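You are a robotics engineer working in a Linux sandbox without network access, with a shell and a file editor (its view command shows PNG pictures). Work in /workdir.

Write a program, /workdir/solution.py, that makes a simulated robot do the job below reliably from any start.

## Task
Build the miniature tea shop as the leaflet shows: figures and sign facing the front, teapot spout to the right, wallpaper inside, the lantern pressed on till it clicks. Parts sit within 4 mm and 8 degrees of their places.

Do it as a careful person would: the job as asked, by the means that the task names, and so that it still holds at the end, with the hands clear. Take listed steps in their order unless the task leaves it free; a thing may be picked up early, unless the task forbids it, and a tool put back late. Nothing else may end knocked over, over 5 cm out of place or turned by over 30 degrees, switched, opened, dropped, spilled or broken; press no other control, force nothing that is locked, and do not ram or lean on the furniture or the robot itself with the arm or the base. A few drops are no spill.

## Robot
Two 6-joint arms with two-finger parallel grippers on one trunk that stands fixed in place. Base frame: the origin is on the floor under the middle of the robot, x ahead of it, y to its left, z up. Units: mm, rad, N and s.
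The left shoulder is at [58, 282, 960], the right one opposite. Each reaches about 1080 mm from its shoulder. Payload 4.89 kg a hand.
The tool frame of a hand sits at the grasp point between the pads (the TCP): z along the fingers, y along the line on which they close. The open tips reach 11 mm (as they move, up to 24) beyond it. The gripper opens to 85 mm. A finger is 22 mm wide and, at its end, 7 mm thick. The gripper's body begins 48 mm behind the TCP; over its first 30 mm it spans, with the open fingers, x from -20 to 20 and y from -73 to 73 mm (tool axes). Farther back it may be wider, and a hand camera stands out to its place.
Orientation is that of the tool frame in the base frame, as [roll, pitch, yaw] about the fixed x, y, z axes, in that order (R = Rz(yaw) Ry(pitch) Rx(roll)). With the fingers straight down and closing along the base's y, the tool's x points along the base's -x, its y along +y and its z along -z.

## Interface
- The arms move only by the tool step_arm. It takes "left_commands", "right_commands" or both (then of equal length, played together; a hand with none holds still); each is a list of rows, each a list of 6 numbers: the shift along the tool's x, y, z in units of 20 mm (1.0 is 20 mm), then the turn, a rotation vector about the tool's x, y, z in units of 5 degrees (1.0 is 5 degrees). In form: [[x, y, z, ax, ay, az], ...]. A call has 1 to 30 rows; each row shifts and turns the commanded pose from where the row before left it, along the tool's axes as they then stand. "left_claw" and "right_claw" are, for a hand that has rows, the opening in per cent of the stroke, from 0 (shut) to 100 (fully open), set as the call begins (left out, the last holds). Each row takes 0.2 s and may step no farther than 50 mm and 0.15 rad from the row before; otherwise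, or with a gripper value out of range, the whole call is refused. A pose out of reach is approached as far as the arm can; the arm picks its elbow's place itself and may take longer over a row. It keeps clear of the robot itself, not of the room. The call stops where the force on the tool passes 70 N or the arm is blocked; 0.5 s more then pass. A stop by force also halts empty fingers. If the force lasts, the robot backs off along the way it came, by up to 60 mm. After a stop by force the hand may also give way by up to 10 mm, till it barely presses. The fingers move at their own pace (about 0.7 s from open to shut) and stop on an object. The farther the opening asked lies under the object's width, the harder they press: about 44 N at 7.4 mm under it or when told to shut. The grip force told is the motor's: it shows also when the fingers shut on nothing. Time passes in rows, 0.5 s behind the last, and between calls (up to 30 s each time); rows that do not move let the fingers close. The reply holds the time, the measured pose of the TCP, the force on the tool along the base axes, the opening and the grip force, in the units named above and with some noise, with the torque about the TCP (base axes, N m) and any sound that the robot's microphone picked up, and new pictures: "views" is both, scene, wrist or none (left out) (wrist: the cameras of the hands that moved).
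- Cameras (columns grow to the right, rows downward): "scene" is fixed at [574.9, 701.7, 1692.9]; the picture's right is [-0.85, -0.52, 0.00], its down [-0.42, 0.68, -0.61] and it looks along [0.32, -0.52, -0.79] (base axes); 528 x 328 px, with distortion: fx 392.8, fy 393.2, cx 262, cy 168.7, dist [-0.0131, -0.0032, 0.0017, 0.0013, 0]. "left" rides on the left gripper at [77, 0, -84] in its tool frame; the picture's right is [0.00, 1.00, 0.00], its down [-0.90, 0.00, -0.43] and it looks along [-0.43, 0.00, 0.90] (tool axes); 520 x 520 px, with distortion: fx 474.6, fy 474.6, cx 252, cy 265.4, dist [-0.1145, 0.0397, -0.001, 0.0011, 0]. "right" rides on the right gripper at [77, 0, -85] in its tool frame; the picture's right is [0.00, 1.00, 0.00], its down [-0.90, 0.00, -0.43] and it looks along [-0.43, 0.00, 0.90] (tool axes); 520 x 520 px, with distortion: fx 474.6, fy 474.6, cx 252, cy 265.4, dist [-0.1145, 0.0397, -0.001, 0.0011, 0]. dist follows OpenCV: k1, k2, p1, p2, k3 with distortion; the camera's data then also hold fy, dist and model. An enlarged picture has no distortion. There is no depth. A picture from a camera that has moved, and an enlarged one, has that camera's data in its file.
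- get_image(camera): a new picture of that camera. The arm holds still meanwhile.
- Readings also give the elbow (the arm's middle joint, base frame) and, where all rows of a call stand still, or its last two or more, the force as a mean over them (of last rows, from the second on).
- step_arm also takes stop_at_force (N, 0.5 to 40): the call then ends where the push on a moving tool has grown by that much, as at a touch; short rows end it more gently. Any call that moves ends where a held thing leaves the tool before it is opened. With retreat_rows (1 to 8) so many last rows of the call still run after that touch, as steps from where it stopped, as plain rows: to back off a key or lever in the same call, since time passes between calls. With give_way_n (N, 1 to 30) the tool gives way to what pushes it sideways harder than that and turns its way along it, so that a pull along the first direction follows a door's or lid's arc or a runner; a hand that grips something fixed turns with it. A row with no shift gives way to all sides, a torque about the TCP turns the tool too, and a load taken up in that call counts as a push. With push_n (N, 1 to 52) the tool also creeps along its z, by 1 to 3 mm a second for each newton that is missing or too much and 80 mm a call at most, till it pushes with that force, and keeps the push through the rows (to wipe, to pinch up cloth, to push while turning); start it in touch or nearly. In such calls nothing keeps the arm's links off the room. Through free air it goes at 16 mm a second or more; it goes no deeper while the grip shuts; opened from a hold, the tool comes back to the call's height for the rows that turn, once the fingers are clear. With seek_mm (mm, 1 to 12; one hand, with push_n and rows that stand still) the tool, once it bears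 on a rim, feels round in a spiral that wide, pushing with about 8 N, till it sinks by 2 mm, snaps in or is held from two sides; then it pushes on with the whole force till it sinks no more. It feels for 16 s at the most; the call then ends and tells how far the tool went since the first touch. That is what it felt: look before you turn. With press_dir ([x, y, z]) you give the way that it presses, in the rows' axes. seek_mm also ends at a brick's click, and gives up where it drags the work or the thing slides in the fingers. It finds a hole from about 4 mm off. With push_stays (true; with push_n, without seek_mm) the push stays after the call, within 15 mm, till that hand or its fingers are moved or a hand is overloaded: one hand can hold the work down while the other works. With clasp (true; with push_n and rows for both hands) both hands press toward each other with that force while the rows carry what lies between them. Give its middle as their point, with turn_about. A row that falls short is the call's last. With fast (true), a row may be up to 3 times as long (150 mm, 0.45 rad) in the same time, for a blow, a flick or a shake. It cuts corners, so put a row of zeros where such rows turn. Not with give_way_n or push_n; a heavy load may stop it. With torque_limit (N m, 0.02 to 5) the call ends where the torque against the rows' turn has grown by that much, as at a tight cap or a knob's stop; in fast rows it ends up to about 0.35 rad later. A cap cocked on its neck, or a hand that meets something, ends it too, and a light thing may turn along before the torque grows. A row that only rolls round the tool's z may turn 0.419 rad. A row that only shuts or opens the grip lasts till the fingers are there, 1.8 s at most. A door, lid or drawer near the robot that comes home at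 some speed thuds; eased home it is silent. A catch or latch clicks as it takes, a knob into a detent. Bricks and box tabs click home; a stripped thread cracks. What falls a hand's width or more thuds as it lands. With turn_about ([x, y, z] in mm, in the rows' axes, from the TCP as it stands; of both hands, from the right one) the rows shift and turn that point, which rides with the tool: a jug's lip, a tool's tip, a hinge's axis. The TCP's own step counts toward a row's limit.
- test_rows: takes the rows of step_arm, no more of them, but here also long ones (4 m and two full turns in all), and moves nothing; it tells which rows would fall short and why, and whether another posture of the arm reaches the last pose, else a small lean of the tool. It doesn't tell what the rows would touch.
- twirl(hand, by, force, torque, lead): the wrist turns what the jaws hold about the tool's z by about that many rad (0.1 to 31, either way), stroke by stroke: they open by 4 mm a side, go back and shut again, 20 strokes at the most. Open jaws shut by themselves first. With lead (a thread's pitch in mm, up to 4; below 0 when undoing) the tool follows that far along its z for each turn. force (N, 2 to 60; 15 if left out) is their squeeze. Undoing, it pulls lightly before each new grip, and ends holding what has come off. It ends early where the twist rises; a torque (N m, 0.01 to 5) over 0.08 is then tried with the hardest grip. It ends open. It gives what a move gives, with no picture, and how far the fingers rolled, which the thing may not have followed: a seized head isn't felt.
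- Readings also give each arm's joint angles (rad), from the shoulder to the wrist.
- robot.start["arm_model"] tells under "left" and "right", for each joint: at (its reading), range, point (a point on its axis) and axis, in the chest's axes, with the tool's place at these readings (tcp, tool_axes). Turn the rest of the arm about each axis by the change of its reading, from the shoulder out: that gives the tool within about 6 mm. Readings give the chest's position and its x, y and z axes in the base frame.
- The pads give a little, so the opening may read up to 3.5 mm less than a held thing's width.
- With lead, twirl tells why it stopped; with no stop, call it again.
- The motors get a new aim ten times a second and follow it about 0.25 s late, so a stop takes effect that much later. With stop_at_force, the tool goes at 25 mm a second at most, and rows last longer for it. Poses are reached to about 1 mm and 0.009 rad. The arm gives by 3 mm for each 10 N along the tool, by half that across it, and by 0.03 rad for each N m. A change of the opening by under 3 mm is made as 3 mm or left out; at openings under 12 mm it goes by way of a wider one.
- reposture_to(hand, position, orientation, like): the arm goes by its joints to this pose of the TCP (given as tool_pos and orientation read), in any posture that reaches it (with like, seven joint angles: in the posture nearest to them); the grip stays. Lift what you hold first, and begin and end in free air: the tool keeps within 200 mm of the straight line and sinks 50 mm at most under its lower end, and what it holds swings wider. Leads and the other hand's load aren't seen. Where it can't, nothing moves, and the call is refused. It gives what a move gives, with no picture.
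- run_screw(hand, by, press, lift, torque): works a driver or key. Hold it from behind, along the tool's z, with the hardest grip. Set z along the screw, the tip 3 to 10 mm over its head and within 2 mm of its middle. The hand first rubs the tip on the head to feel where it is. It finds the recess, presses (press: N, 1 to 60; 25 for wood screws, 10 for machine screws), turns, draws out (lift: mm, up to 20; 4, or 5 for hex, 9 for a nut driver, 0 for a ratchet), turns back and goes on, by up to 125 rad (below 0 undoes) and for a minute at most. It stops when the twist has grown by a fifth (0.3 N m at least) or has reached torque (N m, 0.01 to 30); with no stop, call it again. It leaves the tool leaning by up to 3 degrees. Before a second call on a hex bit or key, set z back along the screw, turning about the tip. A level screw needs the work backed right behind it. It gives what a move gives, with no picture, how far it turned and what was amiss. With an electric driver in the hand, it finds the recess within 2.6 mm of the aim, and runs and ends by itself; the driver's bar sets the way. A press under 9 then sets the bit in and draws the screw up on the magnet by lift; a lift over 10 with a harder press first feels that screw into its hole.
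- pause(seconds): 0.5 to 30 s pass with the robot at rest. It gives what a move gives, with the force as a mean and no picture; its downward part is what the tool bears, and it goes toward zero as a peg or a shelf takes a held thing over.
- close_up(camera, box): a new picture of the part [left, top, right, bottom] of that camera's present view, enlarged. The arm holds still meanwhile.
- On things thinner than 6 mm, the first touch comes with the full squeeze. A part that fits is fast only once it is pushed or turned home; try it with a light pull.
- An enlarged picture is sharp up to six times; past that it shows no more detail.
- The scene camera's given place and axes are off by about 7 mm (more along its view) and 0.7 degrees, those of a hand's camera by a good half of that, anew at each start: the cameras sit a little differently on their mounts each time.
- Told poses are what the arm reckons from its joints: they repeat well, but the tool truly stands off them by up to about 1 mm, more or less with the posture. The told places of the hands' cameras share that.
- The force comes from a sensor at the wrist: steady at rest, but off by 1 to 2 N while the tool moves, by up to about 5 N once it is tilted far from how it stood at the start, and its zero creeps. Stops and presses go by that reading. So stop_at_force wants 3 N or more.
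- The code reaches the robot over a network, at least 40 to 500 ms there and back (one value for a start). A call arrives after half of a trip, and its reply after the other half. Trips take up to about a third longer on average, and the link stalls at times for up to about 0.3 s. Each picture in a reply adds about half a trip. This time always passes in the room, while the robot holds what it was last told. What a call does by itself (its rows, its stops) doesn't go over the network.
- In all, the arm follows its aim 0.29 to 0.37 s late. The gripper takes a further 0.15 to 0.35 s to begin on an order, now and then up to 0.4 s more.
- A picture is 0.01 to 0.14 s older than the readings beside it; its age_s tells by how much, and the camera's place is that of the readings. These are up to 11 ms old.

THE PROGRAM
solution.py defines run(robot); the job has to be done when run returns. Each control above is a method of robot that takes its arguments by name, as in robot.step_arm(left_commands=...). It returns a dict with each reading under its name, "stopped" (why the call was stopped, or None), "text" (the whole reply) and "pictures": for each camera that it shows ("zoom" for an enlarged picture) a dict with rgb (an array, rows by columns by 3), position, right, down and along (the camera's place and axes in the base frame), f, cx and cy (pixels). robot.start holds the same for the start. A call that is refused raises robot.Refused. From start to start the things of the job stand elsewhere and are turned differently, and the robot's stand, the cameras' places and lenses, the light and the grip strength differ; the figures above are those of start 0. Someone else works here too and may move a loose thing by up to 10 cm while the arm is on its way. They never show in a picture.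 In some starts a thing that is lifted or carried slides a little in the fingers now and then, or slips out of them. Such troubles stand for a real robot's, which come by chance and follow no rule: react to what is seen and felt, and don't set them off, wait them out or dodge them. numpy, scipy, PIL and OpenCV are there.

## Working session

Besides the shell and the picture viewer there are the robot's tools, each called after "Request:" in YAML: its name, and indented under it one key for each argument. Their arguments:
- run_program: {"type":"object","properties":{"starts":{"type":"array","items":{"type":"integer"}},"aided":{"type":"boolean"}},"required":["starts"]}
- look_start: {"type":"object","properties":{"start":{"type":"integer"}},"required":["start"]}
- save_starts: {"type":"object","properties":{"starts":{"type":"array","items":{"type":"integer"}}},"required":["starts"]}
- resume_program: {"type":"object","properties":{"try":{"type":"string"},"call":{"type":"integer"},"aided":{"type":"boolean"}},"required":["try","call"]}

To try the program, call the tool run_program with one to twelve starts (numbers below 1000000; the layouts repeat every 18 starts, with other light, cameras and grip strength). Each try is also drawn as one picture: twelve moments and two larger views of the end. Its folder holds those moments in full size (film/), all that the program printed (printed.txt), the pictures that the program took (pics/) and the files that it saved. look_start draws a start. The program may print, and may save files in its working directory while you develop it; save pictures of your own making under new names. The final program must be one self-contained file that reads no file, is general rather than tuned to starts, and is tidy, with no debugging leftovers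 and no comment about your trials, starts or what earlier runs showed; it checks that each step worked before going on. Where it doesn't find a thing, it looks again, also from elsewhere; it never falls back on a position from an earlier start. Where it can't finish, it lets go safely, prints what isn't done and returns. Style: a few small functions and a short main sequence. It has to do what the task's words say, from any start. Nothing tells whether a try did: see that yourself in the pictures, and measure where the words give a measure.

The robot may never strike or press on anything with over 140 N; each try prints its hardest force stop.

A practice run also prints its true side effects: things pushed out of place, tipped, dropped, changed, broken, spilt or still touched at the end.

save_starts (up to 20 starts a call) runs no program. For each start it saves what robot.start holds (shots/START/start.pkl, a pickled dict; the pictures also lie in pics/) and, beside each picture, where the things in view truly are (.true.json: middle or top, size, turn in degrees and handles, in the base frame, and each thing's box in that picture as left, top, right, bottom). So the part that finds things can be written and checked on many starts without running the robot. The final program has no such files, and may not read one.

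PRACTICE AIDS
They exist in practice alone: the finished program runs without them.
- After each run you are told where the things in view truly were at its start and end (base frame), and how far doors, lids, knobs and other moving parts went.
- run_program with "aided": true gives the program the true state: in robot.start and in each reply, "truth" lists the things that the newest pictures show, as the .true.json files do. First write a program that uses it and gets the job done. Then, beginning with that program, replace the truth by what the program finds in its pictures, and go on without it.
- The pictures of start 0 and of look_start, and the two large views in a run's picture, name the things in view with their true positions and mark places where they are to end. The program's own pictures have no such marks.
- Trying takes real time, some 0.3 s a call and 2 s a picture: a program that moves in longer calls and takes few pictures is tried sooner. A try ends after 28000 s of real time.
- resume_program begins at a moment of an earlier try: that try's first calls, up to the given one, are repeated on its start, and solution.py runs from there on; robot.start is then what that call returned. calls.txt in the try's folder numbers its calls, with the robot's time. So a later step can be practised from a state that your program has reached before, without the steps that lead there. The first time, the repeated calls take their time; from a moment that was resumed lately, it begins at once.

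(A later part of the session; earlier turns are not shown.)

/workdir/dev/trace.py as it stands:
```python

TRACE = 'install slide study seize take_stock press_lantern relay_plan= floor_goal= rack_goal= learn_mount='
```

```bash
cd /workdir; python dev/sum.py 026_start106 026_start103 026_start96 026_start99 | grep -v "inspect\|take_stock\|way \|heard\|injected drop\| 4 [0-9]*s$\|hunted" | cut -c1-150
```

```text
== 026_start106
: [0|0] INJECTED plan {'counter': [0.7705446209255169], 'short wall': [0.30292283628108857]}
counter: [181|489] INJECTED DROP counter (761.5,-246.1,898.4,-109.8)
counter: [188|506] MOVED stool(787.2,-328,740,0) [ -31.2 -127 -0.5 -0 0 ]
counter: [188|506] MOVED lamp post(845.7,-314.2,740,0) [ 31.3 -55.8 -0.5 0 0 ]
counter: [201|540] refit stool(787.2,-328,740,0) m0.01 d[0 0 0] FAILED
counter: [201|540] refit lamp post(845.7,-314.2,740,0) m0.00 d[0 0 0] FAILED
counter: [219|599] fallen? counter m0.22 n993 [ 816.8 -303 748.5] up [ 0 0.9 -10 ] lean 175 true [ 1.7 -4.3 6 -0.5 86 ] 8 7s
counter: [219|599] rescue right w30 c2.7 y32t30r-6>y-90t-60r0 (810,-295,798,90) up [-1 0 0]
counter: [221|619] MOVED counter(816,-301.5,768.5,29.5) [ 1.7 -4.3 6 -0.5 86 ]
counter: [253|698] fallen? counter m0.30 n983 [ 814.1 -282.6 795.9] up [ 9.9 -0 1.2] lean 83 true [-2.8 -0.8 0.2 -0.5 84 ] 8 8s
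counter: [253|698] placed counter true-meant [ 3 -8 -1 82 84]
counter: [253|698] rescue left w30 c2.7 y172t-53r0>y-60t30r-0 (785,-250,740,120) up [0 0 1]
long wall: [655|1600] seek [-0.4, -2.3, -7.4] it sank and bears again, or
long wall: [655|1600] lowered long wall False [ 2.1 -0.9 6.8 0.7 -1 0.1]
long wall: [668|1628] seek [-0.8, -1.7, -14.2] it sank and bears again, or
short wall: [692|1680] INJECTED DROP short wall (797.2,328.7,1014.2,153.9)
short wall: [713|1731] refit short wall(890.5,298,750,-86.8) m0.15 d[-0.4 4.7 -0.2]
short wall: [713|1731] refit sign(821.7,363.9,750,-86.8) m0.12 d[ 0 -0 -0] FAILED
short wall: [730|1784] fallen? short wall m0.29 n1004 [841.2 267 780.4] up [ 0.2 9.5 -3.2] lean 109 true None 8 5s
short wall: [730|1784] rescue left w68 c1.2 y96t4r-1>y-0t-15r0 (728,-75,744,-90) up [0 1 0]
short wall: [732|1796] refit short wall(833.8,330.9,802.4,6.3) m0.10 d[ 0 0 -0] FAILED
short wall: [732|1796] !! TROUBLE the short wall is not where it was
short wall: [749|1844] refit short wall(897,297.7,750,-85) m0.19 d[0.8 6.4 1.8]
short wall: [749|1844] refit sign(821.7,364,750,-86.7) m0.12 d[0 0 0] FAILED
short wall: [766|1897] fallen? short wall m0.27 n998 [841.2 266.9 780.3] up [ 0.2 9.5 -3.3] lean 109 true None 8 5s
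short wall: [766|1897] rescue left w68 c1.2 y96t4r-1>y-0t-15r0 (728,-75,744,-90) up [0 1 0]
short wall: [768|1908] refit short wall(833.8,330.7,802.4,6.3) m0.10 d[0 0 0] FAILED
short wall: [768|1908] !! TROUBLE the short wall is not where it was
short wall: [785|1956] refit sign(822,364,750,-86.7) m0.12 d[0 0 0] FAILED
short wall: [802|2010] fallen? short wall m0.26 n977 [841.1 267 780.4] up [ 0.2 9.5 -3.2] lean 109 true None 8 5s
short wall: [802|2010] rescue left w68 c1.2 y96t4r-1>y-0t-15r0 (728,-75,744,-90) up [0 1 0]
short wall: [804|2022] refit short wall(833.6,330.9,802.3,6.3) m0.11 d[ 0 -0 -0] FAILED
short wall: [804|2022] !! TROUBLE the short wall is not where it was
short wall: [806|2029] end; real 1794
== 026_start103
: [0|0] INJECTED plan {'counter': [0.7315032204163154], 'short wall': [0.768900599524287]}
slide floor: [65|219] MOVED floor(788,82.8,762,-85.2) [68 -5.8 -0.5 6.2 0 ]
slide floor: [69|230] !! TROUBLE the floor did not come along
slide floor: [72|244] MOVED floor(799.9,65.6,762,101.3) [ 56.1 11.4 -0.5 179.7 0 ]
slide floor: [106|338] INJECTED DROP counter (788.4,-296.6,882.3,-90.1)
slide floor: [113|355] MOVED urn(805.2,-209.1,740,0) [-10.2 20.1 0 0 0 ]
slide floor: [126|390] refit urn(805.2,-209.1,740,0) m0.01 d[0 0 0] FAILED
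slide floor: [126|390] refit lantern(852.1,-301.9,740,0) m0.00 d[0 0 0] FAILED
slide floor: [144|451] fallen? counter m0.19 n875 [ 862.1 -297.7 752 ] up [ 0 4.9 -8.7] lean 151 true [ 0.5 -1.5 0.2 0.1 86 ] 8 8s
slide floor: [144|451] fallen? counter m0.20 n284 [ 864.4 -300.1 757.6] up [-0 8.6 5.1] lean 59 true [-0.7 -0.7 -1.1 0.1 86 ] 6 5s
slide floor: [162|519] fallen? counter m0.27 n1350 [ 863.6 -299.6 756 ] up [ 0 10 -0.3] lean 92 true [ 0.8 -2.1 -0.7 0.2 86 ] 8 9s
slide floor: [166|544] MOVED counter(851.9,-283.4,756.6,35.8) [ 0.8 -2.1 -0.7 0.2 86 ]
counter: [278|806] rescue right w31 c2.7 y35t30r2>y-90t-60r0 (830,-250,798,180) up [-1 0 0]
counter: [281|827] refit counter(850.9,-282,756.6,35.8) m0.15 d[ 0.1 -0.1 0 ]
counter: [313|907] fallen? counter m0.30 n974 [ 817.7 -251.6 795.7] up [ 9.9 -0 1.2] lean 83 true [-2.6 -0.7 0.3 -0.9 84 ] 8 7s
counter: [313|907] placed counter true-meant [ 7 -2 -1 -9 84]
counter: [313|907] rescue left w30 c2.5 y171t-53r0>y-60t30r-0 (810,-250,740,120) up [0 0 1]
long wall: [691|1756] seek [-3, 2.8, -7.9] it sank and bears again, or
long wall: [691|1756] lowered long wall False [ 2.2 -1.2 6 0.6 -2.8 -0 ]
short wall: [727|1836] INJECTED DROP short wall (784.6,218.8,1015.5,-168.6)
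short wall: [764|1942] fallen? short wall m0.27 n929 [770.8 251.4 762.1] up [-0.3 9.7 2.5] lean 76 true None 8 8s
short wall: [764|1942] rescue NONE
short wall: [764|1942] rescue shove left (759.8,165,798.9,-37.3) y143t-0r0 [ 3.2 24.8]
short wall: [786|2018] fallen? short wall m0.28 n1042 [772.5 260.1 760.6] up [-0.3 9.7 2.3] lean 77 true None 8 6s
short wall: [786|2018] rescue NONE
short wall: [820|2128] fallen? short wall m0.28 n1001 [772.7 259.9 760.6] up [-0.4 9.7 2.3] lean 77 true None 8 5s
short wall: [820|2128] rescue NONE
short wall: [820|2128] rescue shove left (837.5,258.7,787.7,-95.6) y84t-12r0 [-24.9 2.4]
short wall: [842|2204] fallen? short wall m0.28 n1038 [762.7 261.9 759.6] up [-0.2 9.7 2.2] lean 77 true None 8 5s
short wall: [842|2204] rescue left w68 c4.2 y-72t-17r-1>y16t60r0 (893.2,513.8,750,105.7) up [0 0 1] R
short wall: [871|2279] seek [3.5, 1, -12.5] it sank and bears again, or
short wall: [893|2340] fallen? short wall m0.34 n1729 [897.7 515.9 818.4] up [-0 0.7 10 ] lean 4 true [-0.4 0.2 -0.3 0.3 4 ] 8 7s
short wall: [893|2340] placed short wall true-meant [3.8 2.2 0 0.3 4 ]
short wall: [957|2502] placed short wall true-meant [ -50 247.5 0 -179.5 0 ]
sign: [993|2589] refit sign(794,423.3,750,-74) m0.20 d[0.1 0.1 0.3]
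sign: [1021|2651] end; real 2376
== 026_start96
: [0|0] INJECTED plan {'counter': [0.8883821895736228], 'short wall': [0.25718609040825663]}
counter: [200|563] INJECTED DROP counter (849.7,-87.1,899.7,28.7)
counter: [238|686] fallen? counter m0.29 n1323 [824.7 -99.2 754.3] up [0 9.9 1.3] lean 83 true [-1.6 -0.6 0.3 -0.1 86 ] 8 9s
counter: [238|686] rescue left w31 c4.5 y98t-45r11>y-0t45r0 (660,-170,798,90) up [-1 0 0]
counter: [243|722] MOVED counter(844.6,-98.9,751.7,-88.9) [-1.6 -0.6 0.3 -0.1 86 ]
counter: [281|823] fallen? counter m0.30 n1153 [ 656 -155.9 796.5] up [-9.9 0 1.1] lean 84 true [-0.5 1.5 -0.5 -1.6 84 ] 8 9s
counter: [281|823] placed counter true-meant [-4 -6 -1 -7 84]
counter: [281|823] rescue right w30 c2.5 y84t-54r0>y0t30r0 (660,-150,740,0) up [0 0 1]
long wall: [736|1966] seek [1.2, 1, -9.7] it sank and bears again, or
short wall: [761|2028] INJECTED DROP short wall (883.2,315.7,1028,-73)
short wall: [798|2141] fallen? short wall m0.30 n887 [903.3 287 795.8] up [-10 -0.1 0 ] lean 90 true None 8 9s
short wall: [798|2141] rescue left w8 c0.7 y108t-0r0>y-70t-0r0 (943.8,393.4,784,110.2) up [-1 0 0] R
short wall: [800|2158] refit short wall(882.7,351.7,795.8,-156.8) m0.18 d[ 0 -0.1 -0 ]
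short wall: [822|2214] seek [0.4, -0.7, -12.1] it sank and bears again, or
short wall: [843|2273] fallen? short wall m0.24 n1126 [920.7 456 784.4] up [-10 -0 0] lean 90 true None 8 10s
short wall: [843|2273] rescue left w8 c2.7 y-70t30r0>y110t-60r0 (920.3,457.2,750,-69.8) up [0 0 1] R
short wall: [891|2415] fallen? short wall m0.36 n1469 [920.1 457 817.8] up [-0 -0.1 10 ] lean 0 true None 8 9s
sign: [1042|2810] end; real 2446
== 026_start99
: [0|0] INJECTED plan {'counter': [0.3304223311899645], 'short wall': [0.5146460938755728]}
counter: [244|618] INJECTED DROP counter (746.5,-305.8,882,-154.7)
counter: [251|636] MOVED rabbit(665.1,-374.6,740,-78.9) [-27.9 17.3 -0.4 -7.1 0 ]
counter: [264|671] refit rabbit(665.1,-374.6,740,-78.9) m0.00 d[0 0 0] FAILED
counter: [282|734] fallen? counter m0.28 n1321 [ 712.5 -334.6 754.8] up [-0 9.9 1.3] lean 83 true [-3.5 0.4 -0.2 -0.8 86 ] 8 9s
counter: [282|734] rescue right w31 c3.2 y-115t30r-8>y180t-60r0 (735,-545,798,90) up [-1 0 0]
counter: [285|761] MOVED counter(729.8,-344.3,752.2,-119.2) [-3.5 0.4 -0.2 -0.8 86 ]
counter: [285|761] refit counter(728.3,-346.1,752.2,-120.1) m0.22 d[ 2.3 -0.1 -0.1]
counter: [321|847] fallen? counter m0.33 n1264 [ 734.2 -534 796.6] up [-9.9 0 1.1] lean 84 true [-0.8 1.3 -0.6 -0.5 84 ] 8 7s
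counter: [321|847] placed counter true-meant [-1 -9 -1 -5 84]
counter: [321|847] rescue right w30 c2.5 y85t-54r0>y0t30r0 (735,-525,740,0) up [0 0 1]
table: [479|1218] refit table(702.1,75.9,762,-90.6) m0.29 d[-2.4 -0.4 -0 ]
long wall: [752|1827] seek [0, 0.6, -9.1] it sank and bears again, or
short wall: [776|1882] INJECTED DROP short wall (814.8,212.1,1026.9,151.4)
short wall: [796|1934] refit short wall(882.1,245.5,750,-89) m0.17 d[0.1 5.4 1.6]
short wall: [813|1993] fallen? short wall m0.37 n2133 [868 198.3 795.4] up [-9.3 -3.7 0.1] lean 90 true [ 3.2 -4.1 -0.4 -0.9 90 ] 8 9s
short wall: [813|1993] rescue left w8 c2.1 y136t-14r23>y89t-15r0 (939.3,442.7,784,-90.8) up [-1 0 0] R
short wall: [840|2067] seek [2.2, -3.9, -12] it sank and bears again, or
short wall: [840|2067] lowered short wall True [ 1.7 0.3 4.8 -1.4 0.3 1.2]
short wall: [862|2129] fallen? short wall m0.23 n902 [941 372.1 784.4] up [-10 -0.1 0 ] lean 90 true [ -0.9 -0.1 -0.4 -16.5 90 ] 8 9s
short wall: [862|2129] placed short wall true-meant [ 1.7 -2.7 -0 -100.2 90 ]
short wall: [862|2129] rescue left w8 c0.7 y91t-0r1>y89t-0r0 (939.3,442.7,784,-90.8) up [-1 0 0] R
short wall: [885|2193] seek [3.6, 1.4, -13.3] it sank and bears again, or
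short wall: [907|2256] fallen? short wall m0.22 n874 [941.8 377.2 784.4] up [-10 -0.1 0 ] lean 90 true [ -0.8 -0.2 -0.4 -16.4 90 ] 8 7s
short wall: [907|2256] placed short wall true-meant [ 2.7 2.3 0 -97.2 90 ]
short wall: [907|2256] rescue left w8 c0.7 y91t-0r0>y89t-0r0 (939.3,442.7,784,-90.8) up [-1 0 0] R
short wall: [932|2326] seek [4.5, -1.1, -13.2] it sank and bears again, or
short wall: [954|2388] fallen? short wall m0.24 n954 [943.4 374.5 784.6] up [-10 -0.1 0 ] lean 90 true [ -0.3 -0.6 -0.6 -23.3 90 ] 8 8s
short wall: [954|2388] placed short wall true-meant [ 4.7 -0.7 0 -99.2 90 ]
short wall: [954|2388] rescue left w8 c0.8 y91t-0r1>y89t-0r0 (939.3,442.7,784,-90.8) up [-1 0 0] R
short wall: [976|2460] seek [0.9, -0.3, -1.8]~ left {'push_n': 10, 'seek_
short wall: [976|2460] lowered short wall False [-8.2 0.8 1 -0.8 0.1 -0.1]
short wall: [992|2508] seek [0, -0.5, -1.4]~ left {'push_n': 10, 'seek_
short wall: [992|2508] lowered short wall False [-8.4 0.1 1 0.4 -0.1 0.5]
short wall: [1007|2555] seek [0.1, -0.1, -1.4]~ left {'push_n': 10, 'seek_
short wall: [1007|2555] lowered short wall False [-8.4 0.2 0.4 0.4 0.2 -0.3]
short wall: [1022|2593] seek [3.7, -0.9, -12.4] it sank and bears again, or
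short wall: [1044|2655] fallen? short wall m0.25 n993 [944.2 373.4 784.5] up [-10 -0.1 0 ] lean 90 true [ -0.1 -0.4 -0.5 -20.6 90 ] 8 7s
short wall: [1044|2655] placed short wall true-meant [ 5.7 -1.7 0 -99.2 90 ]
short wall: [1044|2655] rescue left w8 c0.7 y91t-0r0>y89t-0r0 (939.3,442.7,784,-90.8) up [-1 0 0] R
short wall: [1067|2728] seek [-0.2, -0.3, -1.7]~ left {'push_n': 10, 'seek_
short wall: [1067|2728] lowered short wall False [-7.8 1 0 1.1 0 -0.1]
short wall: [1082|2775] seek [0.3, 0.1, -1.6]~ left {'push_n': 10, 'seek_
short wall: [1082|2775] lowered short wall False [-7.3 1.2 -0.1 0.5 -0.2 0 ]
short wall: [1098|2823] seek [0.5, -0.2, -1.3]~ left {'push_n': 10, 'seek_
short wall: [1098|2823] lowered short wall False [-7.7 -0.2 0.4 -0.8 0 -0.3]
short wall: [1113|2866] seek [3.7, -4.6, -13] it sank and bears again, or
short wall: [1113|2866] lowered short wall True [ 3.4 2.9 4.9 -1 -0.1 0.8]
short wall: [1135|2929] fallen? short wall m0.25 n1010 [943.9 369 784.1] up [-10 -0.1 0 ] lean 90 true [ 0.1 -0 -0.1 -31.7 90 ] 8 8s
short wall: [1135|2929] placed short wall true-meant [ 5.7 -5.7 0 -102.2 90 ]
short wall: [1135|2929] rescue left w8 c0.8 y90t-0r1>y89t-0r0 (939.3,442.7,784,-90.8) up [-1 0 0] R
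short wall: [1162|3006] seek [0.3, -0.3, -1.5]~ left {'push_n': 10, 'seek_
short wall: [1162|3006] lowered short wall False [-7.7 -1.1 1 -1.1 -0.1 -0 ]
short wall: [1177|3053] seek [0.3, -0.4, -1.2]~ left {'push_n': 10, 'seek_
short wall: [1177|3053] lowered short wall False [-7.9 0.6 0.6 -0.6 -0 -0.1]
short wall: [1189|3097] seek [0.3, -0.3, -1.3]~ left {'push_n': 10, 'seek_
short wall: [1189|3097] lowered short wall False [-8.1 0.2 0.8 -0.4 0.1 -0.1]
short wall: [1205|3141] seek [4.5, -1.8, -12.9] it sank and bears again, or
short wall: [1205|3141] lowered short wall True [ 2.4 3.5 2.1 -1 0.4 -0.4]
short wall: [1227|3203] fallen? short wall m0.26 n1015 [953.2 371.7 785.1] up [-9.7 2.5 0 ] lean 90 true [ -9.2 0.2 -1.1 169.7 90 ] 8 7s
short wall: [1227|3203] placed short wall true-meant [ 5.7 -2.7 0 -100.2 90 ]
short wall: [1227|3203] !! TROUBLE the short wall does not stay upright
short wall: [1244|3260] refit rack(884.8,315.9,762,-90.1) m0.66 d[-0.5 7.4 0.8]
short wall: [1244|3260] refit short wall(896.1,244,750,-93.3) m0.19 d[ 2.1 5.6 -5.1]
short wall: [1261|3318] fallen? short wall m0.21 n855 [944.7 372.1 784.3] up [-10 -0 0] lean 90 true None 8 7s
short wall: [1261|3318] rescue left w8 c0.9 y90t-0r0>y-90t-0r0 (944.8,307.8,784,89.9) up [-1 0 0] R
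short wall: [1263|3334] refit short wall(944.1,440,784.2,-157.9) m0.14 d[ 0 -0.3 0 ]
short wall: [1287|3388] seek [-2.9, -3, -12.1] it sank and bears again, or
short wall: [1287|3388] lowered short wall True [-0.6 2 -2.7 -0.3 0.3 -0.9]
short wall: [1308|3444] fallen? short wall m0.20 n948 [944.5 373.5 784.4] up [-10 -0.3 0 ] lean 90 true [ -1.6 -0.4 -0.4 160.6 90 ] 8 7s
short wall: [1308|3444] placed short wall true-meant [-1.9 -2.8 -0 76.1 90 ]
short wall: [1308|3444] !! TROUBLE the short wall is not where it was put
short wall: [1325|3502] refit short wall(896.8,243.5,750,-89.9) m0.21 d[0.5 1.4 3.1]
short wall: [1325|3502] fallen? short wall m0.22 n184 [944.7 373.7 784.9] up [-10 -0.4 0 ] lean 90 true [ -1.7 -0.6 -0.9 161.2 90 ] 6 6s
short wall: [1342|3565] fallen? short wall m0.20 n964 [944.5 373.5 784.4] up [-10 -0.4 0 ] lean 90 true [ -1.5 -0.5 -0.4 162.2 90 ] 8 7s
short wall: [1377|3696] !! TROUBLE not found: short wall
short wall: [1378|3702] end; real 3293
```

```bash
cd /workdir && ls && wc -l src/*.py dev/debug.py && cat dev/build.sh && ls runs | tail -20
```

```text
__pycache__
dev
pics
runs
shots
solution.py
src
src_c2
src_c3
src_c5
start0
tmp
    83 src/00_head.py
   240 src/10_models.py
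   209 src/20_vision.py
   133 src/25_search.py
    88 src/27_hunt.py
   121 src/30_arm.py
   224 src/40_plan.py
   113 src/45_rescue.py
   683 src/50_shop.py
   212 dev/debug.py
  2106 total
#!/bin/bash
# build.sh            -> final file;  build.sh dev [experiment.py] -> with the logging harness
cd /workdir; cat src/*.py > solution.py
if [ "$1" = dev ]; then cat dev/trace.py dev/debug.py $2 >> solution.py; fi
python -m py_compile solution.py
021_start73
021_start76
021_start77
021_start79
021_start82
021_start84
021_start89
022_start76
023_start79
023_start84
024_start89
025_start79
026_start101
026_start103
026_start104
026_start105
026_start106
026_start96
026_start98
026_start99
```

```bash
cd /workdir && cat src/00_head.py src/10_models.py
```

```text
"""Builds the miniature tea shop in the leaflet's order.

Every thing is a small model of coloured convex pieces, fitted to the edges in the hand cameras' pictures.
A planner picks the hand and the grip for each part from the arms' reach and the room around the fingers.
Units are mm and degrees; a place is a 4 x 4 matrix; a thing's front is its -y side.
"""
from contextlib import suppress
from dataclasses import dataclass
from functools import lru_cache
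from itertools import permutations, product

import cv2
import numpy as np
from scipy.ndimage import gaussian_filter1d
from scipy.optimize import least_squares
from scipy.spatial import ConvexHull
from scipy.spatial.transform import Rotation

TABLE = 740.0


class Trouble(Exception):
    """A step did not work."""


class Blocked(Trouble):
    """An arm stopped short without touching anything, as it does when the other arm is in its way."""


# ---------------------------------------------------------------- geometry

def place(x=0.0, y=0.0, z=0.0, yaw=0.0, pitch=0.0, roll=0.0):
    (ca, cb, cc), (sa, sb, sc) = (f(np.radians([yaw, pitch, roll])) for f in (np.cos, np.sin))
    return np.array([[ca * cb, ca * sb * sc - sa * cc, ca * sb * cc + sa * sc, x],
                     [sa * cb, sa * sb * sc + ca * cc, sa * sb * cc - ca * sc, y],
                     [-sb, cb * sc, cb * cc, z], [0, 0, 0, 1]])


def twist(six):
    """The place given by a shift and a rotation vector."""
    matrix = np.eye(4)
    matrix[:3, :3] = Rotation.from_rotvec(six[3:], degrees=True).as_matrix()
    matrix[:3, 3] = six[:3]
    return matrix


def untwist(matrix):
    return np.r_[matrix[:3, 3], Rotation.from_matrix(matrix[:3, :3]).as_rotvec(degrees=True)]


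def inv(matrix):
    return np.linalg.inv(matrix)


def apply(matrix, points):
    return np.asarray(points) @ matrix[:3, :3].T + matrix[:3, 3]


def raised(matrix, height):
    return place(z=height) @ matrix


def backed(tool, height):
    """A tool's place drawn back as steeply as it can go along its pads."""
    return place(*height * ((0, 0, 1) - tool[2, 1] * tool[:3, 1])) @ tool


def yaw_of(matrix):
    return np.degrees(np.arctan2(matrix[1, 0], matrix[0, 0]))


def upright(matrix, z):
    return place(*matrix[:2, 3], z, yaw_of(matrix))


def lean_of(matrix):
    return np.degrees(np.arccos(np.clip(matrix[2, 2], -1, 1)))


def wrap(angle, period=360):
    return (angle + period / 2) % period - period / 2


# ---------------------------------------------------------------- models of the things

COLOURS = dict(  # as they show where the table shows as given
    table=(110, 92, 78), white=(235, 234, 224), grey=(208, 204, 186), dim=(105, 98, 88), wood=(182, 153, 120),
    oak=(160, 130, 98), peg=(130, 97, 66), dark=(62, 48, 36), red=(160, 58, 56), maroon=(92, 35, 31),
    clay=(174, 103, 69), rust=(105, 64, 44), green=(78, 125, 76), leaf=(62, 99, 55), purple=(107, 81, 129),
    orange=(184, 108, 47), teal=(78, 138, 137), sky=(116, 160, 177), blue=(72, 94, 101), shelf=(42, 58, 61),
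    yellow=(190, 165, 60), gold=(115, 82, 32), black=(50, 48, 47), pink=(140, 108, 112), cream=(214, 203, 178),
    beige=(135, 128, 108), cocoa=(80, 58, 48), mint=(130, 152, 125), panel=(90, 70, 48))


@dataclass
class Piece:
    """A convex body, or with a normal a flat patch on the body listed before it; vague if only its colour counts."""
    colour: str
    points: np.ndarray
    normal: tuple = None
    vague: bool = False


def ring(radius, z, x=0.0, y=0.0, count=32):
    angles = np.arange(count) * 2 * np.pi / count
    return np.c_[x + radius * np.cos(angles), y + radius * np.sin(angles), np.full(count, z)]


def lathe(colour, *profile, x=0.0, y=0.0, top=None):
    """A turned body from (radius, height) pairs; top is the colour of its level top, if that shows."""
    body = [Piece(colour, np.vstack([ring(r, z, x, y) for r, z in profile]))]
    return body + ([Piece(top, ring(*profile[-1], x, y), (0, 0, 1))] if top else [])


def ball(colour, x, y, z, *radii):
    """A ball with one radius, or with one along each axis."""
    count = 32 if radii[0] > 10 else 12
    unit = np.vstack([ring(np.cos(a), np.sin(a), count=count) for a in np.radians(np.arange(-82.5, 90, 15))])
    return [Piece(colour, unit * radii + (x, y, z))]


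def patch(colour, xs, ys, zs, normal, vague=False):
    return [Piece(colour, np.array(list(product(xs, ys, zs)), float), normal, vague)]


def block(colour, xs, ys, zs, top=None):
    return patch(colour, xs, ys, zs, None) + (patch(top, xs, ys, zs[1:], (0, 0, 1)) if top else [])


def rod(colour, start, end, radius):
    return [Piece(colour, np.vstack([ball(colour, *p, radius)[0].points[::3] for p in (start, end)]))]


def peg(x, y, z, top, colour='peg'):
    return lathe(colour, (4, z), (4, top - 2.2), (2.5, top), x=x, y=y)


def tab(colour, x, y, half, z, top, bevel=1.5):
    return [Piece(colour, np.array([(x + i * (half - cut), y + j * (4 - cut), h) for i in (-1, 1) for j in (-1, 1)
                                    for cut, h in ((0, z), (0, top - 2.2), (bevel, top))]))]


def figure(colour):
    pieces = lathe(colour, (13, 0), (14.6, 5), (15.3, 9), (12.5, 18), (9, 25)) + ball('beige', 0, -13, 13.5, 7, 4, 9)
    for side in (-1, 1):
        pieces += rod(colour, (side * 11.3, -2.3, 20), (side * 15.5, -5, 12.4), 3.4)
    return pieces


def round_head(colour):
    return (ball(colour, 0, 0, 38.4, 18.2, 18.2, 16.3) + ball('white', 0, -17.6, 34.8, 3.8, 1.5, 1.5)
            + ball('black', 0, -19.4, 36, 1.5) + ball('black', -7.3, -16.8, 42, 1.8))


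def wall(paper, half):
    front = (0, -1, 0)
    return (block('beige', (-half, half), (-4, 4), (0, 126), 'cream')
            + patch('panel', (1 - half, half - 1), (-4,), (15, 49.5), front)
            + patch(paper, (1 - half, half - 1), (-4,), (49.5, 125.5), front))


def floor_pieces():
    up = (0, 0, 1)
    pieces = block('dark', (-140, 140), (-95, 95), (-22, 0), 'wood')
    pieces += patch('white', (-118, 118), (-90, 74), (0,), up)
    xs, ys = np.linspace(-118, 118, 13), np.linspace(74, -90, 9)
    for i, j in product(range(12), range(8)):
        if (i + j) % 2 == 0:
            pieces += patch('grey', xs[i:i + 2], ys[j:j + 2], (0,), up)
    pieces += patch('dark', (-130.3, 130.3), (77.7, 86.3), (0,), up)
    for side in (-1, 1):
        pieces += patch('dark', (side * 121.7, side * 130.3), (7.7, 76.3), (0,), up)
    for x, y in ((-108, -60), (-62, -60), (-16, -60), (52, -64), (112, -64), (0, 52), (80, 54)):
        pieces += peg(x, y, 0, 9)
    return pieces + tab('peg', -78, 55, 12, 0, 9) + tab('peg', 0, 6, 20, 0, 9)


def awning_pieces():
    up = (0, 0, 1)
    pieces = block('maroon', (-138, 138), (-26, 26), (0, 10), 'red')
    for side in (-1, 1):
        for x in (38, 66, 94):
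            pieces += patch('white', (side * x, side * (x + 14)), (-26.4, 26.4), (10.3,), up)
            for y in (-1, 1):
                pieces += patch('dim', (side * x, side * (x + 14)), (y * 26.4,), (0, 10.3), (0, y, 0))
        pieces += patch('dark', (side * 121, side * 131), (-11, 11), (10,), up)
    return pieces + patch('dark', (-30.4, 30.4), (-2.8, 2.8), (10,), up)


def dresser_pieces():
    pieces = block('blue', (-26, 26), (-12, 12), (0, 73), 'sky')
    for zs, cups in (((50, 70), ('gold', 'pink')), ((26, 48), ('rust', 'maroon'))):
        pieces += patch('shelf', (-23.5, 23.5), (-12,), zs, (0, -1, 0))
        for colour, xs in zip(cups, ((-18, -9), (9, 18))):
            pieces += patch(colour, xs, (-12,), (zs[1] - 13, zs[1]), (0, -1, 0), vague=True)
    return pieces


def counter_pieces():
    pieces = block('pink', (-55, 55), (-14, 14), (0, 28)) + block('panel', (-58, 58), (-16, 16), (28, 31), 'wood')
    return pieces + peg(-38, 0, 31, 40) + peg(38, 0, 31, 40)


def frog_pieces():
    pieces = figure('green') + ball('green', 0, 0, 37.2, 18.9, 16.7, 11.1)
    for side in (-1, 1):
        pieces += (ball('green', side * 9.9, -4, 50.5, 6.2) + ball('white', side * 9.5, -9.4, 51.3, 3.8)
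                   + ball('black', side * 9.5, -11.9, 51.8, 1.6) + ball('green', side * 10.3, -9.8, 2.5, 6, 5.8, 1.5))
    return pieces


MODELS = {
    'floor': floor_pieces(),
    'rack': (block('dark', (-140, 140), (-80, 80), (-22, 0), 'oak')
             + patch('dark', (-130.5, 130.5), (55.5, 64.5), (0,), (0, 0, 1))),
    'urn': lathe('gold', (15, 0), (15, 40), (11, 46), (2.5, 48)) + lathe('gold', (2.5, 48), (4, 54)),
    'cat': (figure('orange') + round_head('orange') + rod('teal', (4, -12.5, 22), (6.9, -16, 11), 2.4)
            + lathe('orange', (7.4, 48), (0.7, 60.6), x=-10.2) + lathe('orange', (7.4, 48), (0.7, 60.6), x=10.2)),
    'dresser': dresser_pieces(),
    'counter': counter_pieces(),
    'cake': (lathe('cocoa', (13, 0), (13, 7.5)) + lathe('beige', (13.1, 7.5), (13.1, 9)) +
             lathe('cocoa', (13, 9), (13, 17)) + lathe('beige', (13, 17), (13, 18.3), top='cream')
             + ball('red', 0, 0, 21, 3.4)),
    'teapot': (lathe('teal', (10.5, 0), (12, 11), (10.7, 17), (6, 21), (2, 22)) + lathe('teal', (2, 22), (3, 26))
               + rod('teal', (-11, 0, 16), (-17.3, 0, 15.5), 1.4) + rod('teal', (-17.5, 0, 15), (-17.5, 0, 7), 1.4)
               + rod('teal', (-11, 0, 6), (-17.3, 0, 6.5), 1.4)
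               + rod('teal', (11, 0, 8), (15.5, 0, 12.5), 1.7) + rod('teal', (15.5, 0, 12.5), (18, 0, 19.5), 1.7)),
    'stool': lathe('maroon', (13, 0), (13, 16.5), (12, 18), top='red') + peg(0, 0, 18, 27),
    'table': (lathe('dim', (14, 0), (14, 10), (6, 14)) + lathe('dim', (6, 14), (5, 28))
              + lathe('dim', (22, 28), (22, 36), top='white')),
    'rabbit': (figure('purple') + round_head('purple') + ball('black', 7.3, -16.8, 42, 1.8)
               + ball('purple', -7.2, 0, 60.2, 4.5, 4.5, 10.6) + ball('cocoa', 7.2, 0, 60.2, 4.5, 4.5, 10.6)),
    'frog': frog_pieces(),
    'lamp post': (lathe('black', (14, 0), (14, 10), (6, 15)) + lathe('black', (6, 15), (5.3, 63))
                  + lathe('black', (5.3, 63), (8.3, 66)) + peg(0, 0, 66, 75, 'black')),
    'plant pot': (lathe('rust', (12, 0), (14.3, 18)) + lathe('rust', (16, 18), (16, 22), top='clay')
                  + peg(0, 0, 22, 41, 'rust')),
    'lantern': (lathe('yellow', (9, 0), (13, 5), (14, 11), (12.7, 19), (8, 25))
                + lathe('black', (8, 25), (8, 28))),
    'bush': lathe('leaf', (14, 0), (17, 5), (17, 9), (16, 20), (9.5, 34), (3, 44)),
    'long wall': wall('mint', 130) + patch('black', (-21, 21), (-4,), (82, 113), (0, -1, 0)),
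    'short wall': (wall('pink', 34) + [Piece('cocoa', ring(20, 0)[:, [0, 2, 1]] + (0, -4, 87.5), (0, -1, 0)),
                                       Piece('sky', ring(17, 0)[:, [0, 2, 1]] + (0, -4, 87.5), (0, -1, 0))]
                   + tab('cream', 0, 0, 10, 126, 136, 2.2)),
    'awning': awning_pieces(),
    'sign': (block('cocoa', (-30, 30), (-2.5, 2.5), (0, 12))
             + block('cocoa', (-45, 45), (-2.5, 2.5), (12, 44), 'rust')
             + patch('teal', (-42.3, -17), (-2.5,), (14, 42.3), (0, -1, 0))
             + patch('dim', (-17, 42.3), (-2.5,), (14, 42.3), (0, -1, 0))),
}

RACK_SLOT = 12.0  # how deep the walls and the sign stand in the rack
RACKED = [('long wall', 0, 60), ('short wall', -70, 0), ('short wall', 70, 0), ('sign', 0, -60)]
SUNK = {kind: [Piece(p.colour, np.maximum(p.points, (-np.inf, -np.inf, RACK_SLOT)), p.normal) for p in MODELS[kind]]
        for kind, _, _ in RACKED}
MODELS['full rack'] = MODELS['rack'] + [Piece(p.colour, p.points + (x, y, -RACK_SLOT), p.normal)
                                        for kind, x, y in RACKED for p in SUNK[kind]]
FOOT = {'floor': -22, 'rack': -22, 'full rack': -22}  # where the origin is not at the foot
SYMMETRY = {kind: 0 for kind in MODELS}  # the least turn that leaves a thing as it was
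SYMMETRY.update({kind: 360 for kind in ('floor', 'rack', 'full rack', 'cat', 'dresser', 'teapot', 'rabbit', 'frog',
                                        'long wall', 'short wall', 'sign')}, counter=180, awning=180)
TOPS = {  # what shows from above: colours, height, and radius or half length and half width
    'floor': (('white', 'grey', 'wood'), 22, 140, 95), 'rack': (('oak',), 22, 140, 80),
    'full rack': (('cream',), 136, 130, 4), 'long wall': (('cream',), 136, 130, 4),
    'short wall': (('cream',), 136, 34, 4), 'sign': (('rust',), 54, 45, 3),
    'awning': (('red', 'white'), 10, 138, 26), 'counter': (('wood',), 31, 58, 16), 'dresser': (('sky',), 73, 26, 12),
    'urn': (('gold', 'yellow'), 30, 16), 'cat': (('orange',), 36, 18), 'cake': (('cream',), 18, 13),
    'teapot': (('teal',), 12, 12), 'stool': (('red', 'maroon'), 16, 13), 'table': (('white',), 36, 22),
    'rabbit': (('purple',), 36, 18), 'frog': (('green',), 34, 18), 'lamp post': (('black',), 10, 14),
    'plant pot': (('clay',), 22, 16), 'lantern': (('yellow', 'black'), 14, 14), 'bush': (('leaf',), 15, 17)}


@lru_cache(None)
def corners_of(kind):
    points = np.vstack([piece.points for piece in MODELS[kind]])
    return points[ConvexHull(points).vertices]


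def middle_of(kind):
    return (corners_of(kind).min(0) + corners_of(kind).max(0)) / 2


@dataclass(eq=False)
class Thing:
    """local is its place in the room, or on the base that it stands in.

    While that is not known it is None, and clue may tell at which place the thing was lost.
    """
    kind: str
    local: np.ndarray = None
    base: 'Thing' = None
    clue: np.ndarray = None

    @property
    def known(self):
        return self.local is not None and (not self.base or self.base.known)

    @property
    def at(self):
        return self.base.at @ self.local if self.base else self.local

    @at.setter
    def at(self, at):
        self.local = inv(self.base.at) @ at if self.base else at

    @property
    def pieces(self):
        return SUNK[self.kind] if self.base and self.kind in SUNK else MODELS[self.kind]

    @property
    def middle(self):
        return apply(self.at, middle_of(self.kind))

    @property
    def fallen(self):
        """Whether it is known to be anywhere but in a base or upright on the table."""
        standing = (0, 0, 1, TABLE - FOOT.get(self.kind, 0))
        return self.known and not self.base and not np.allclose(self.at[2], standing, atol=0.01)

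    def lose(self, clue=None):
        self.local, self.base, self.clue = None, None, clue
```

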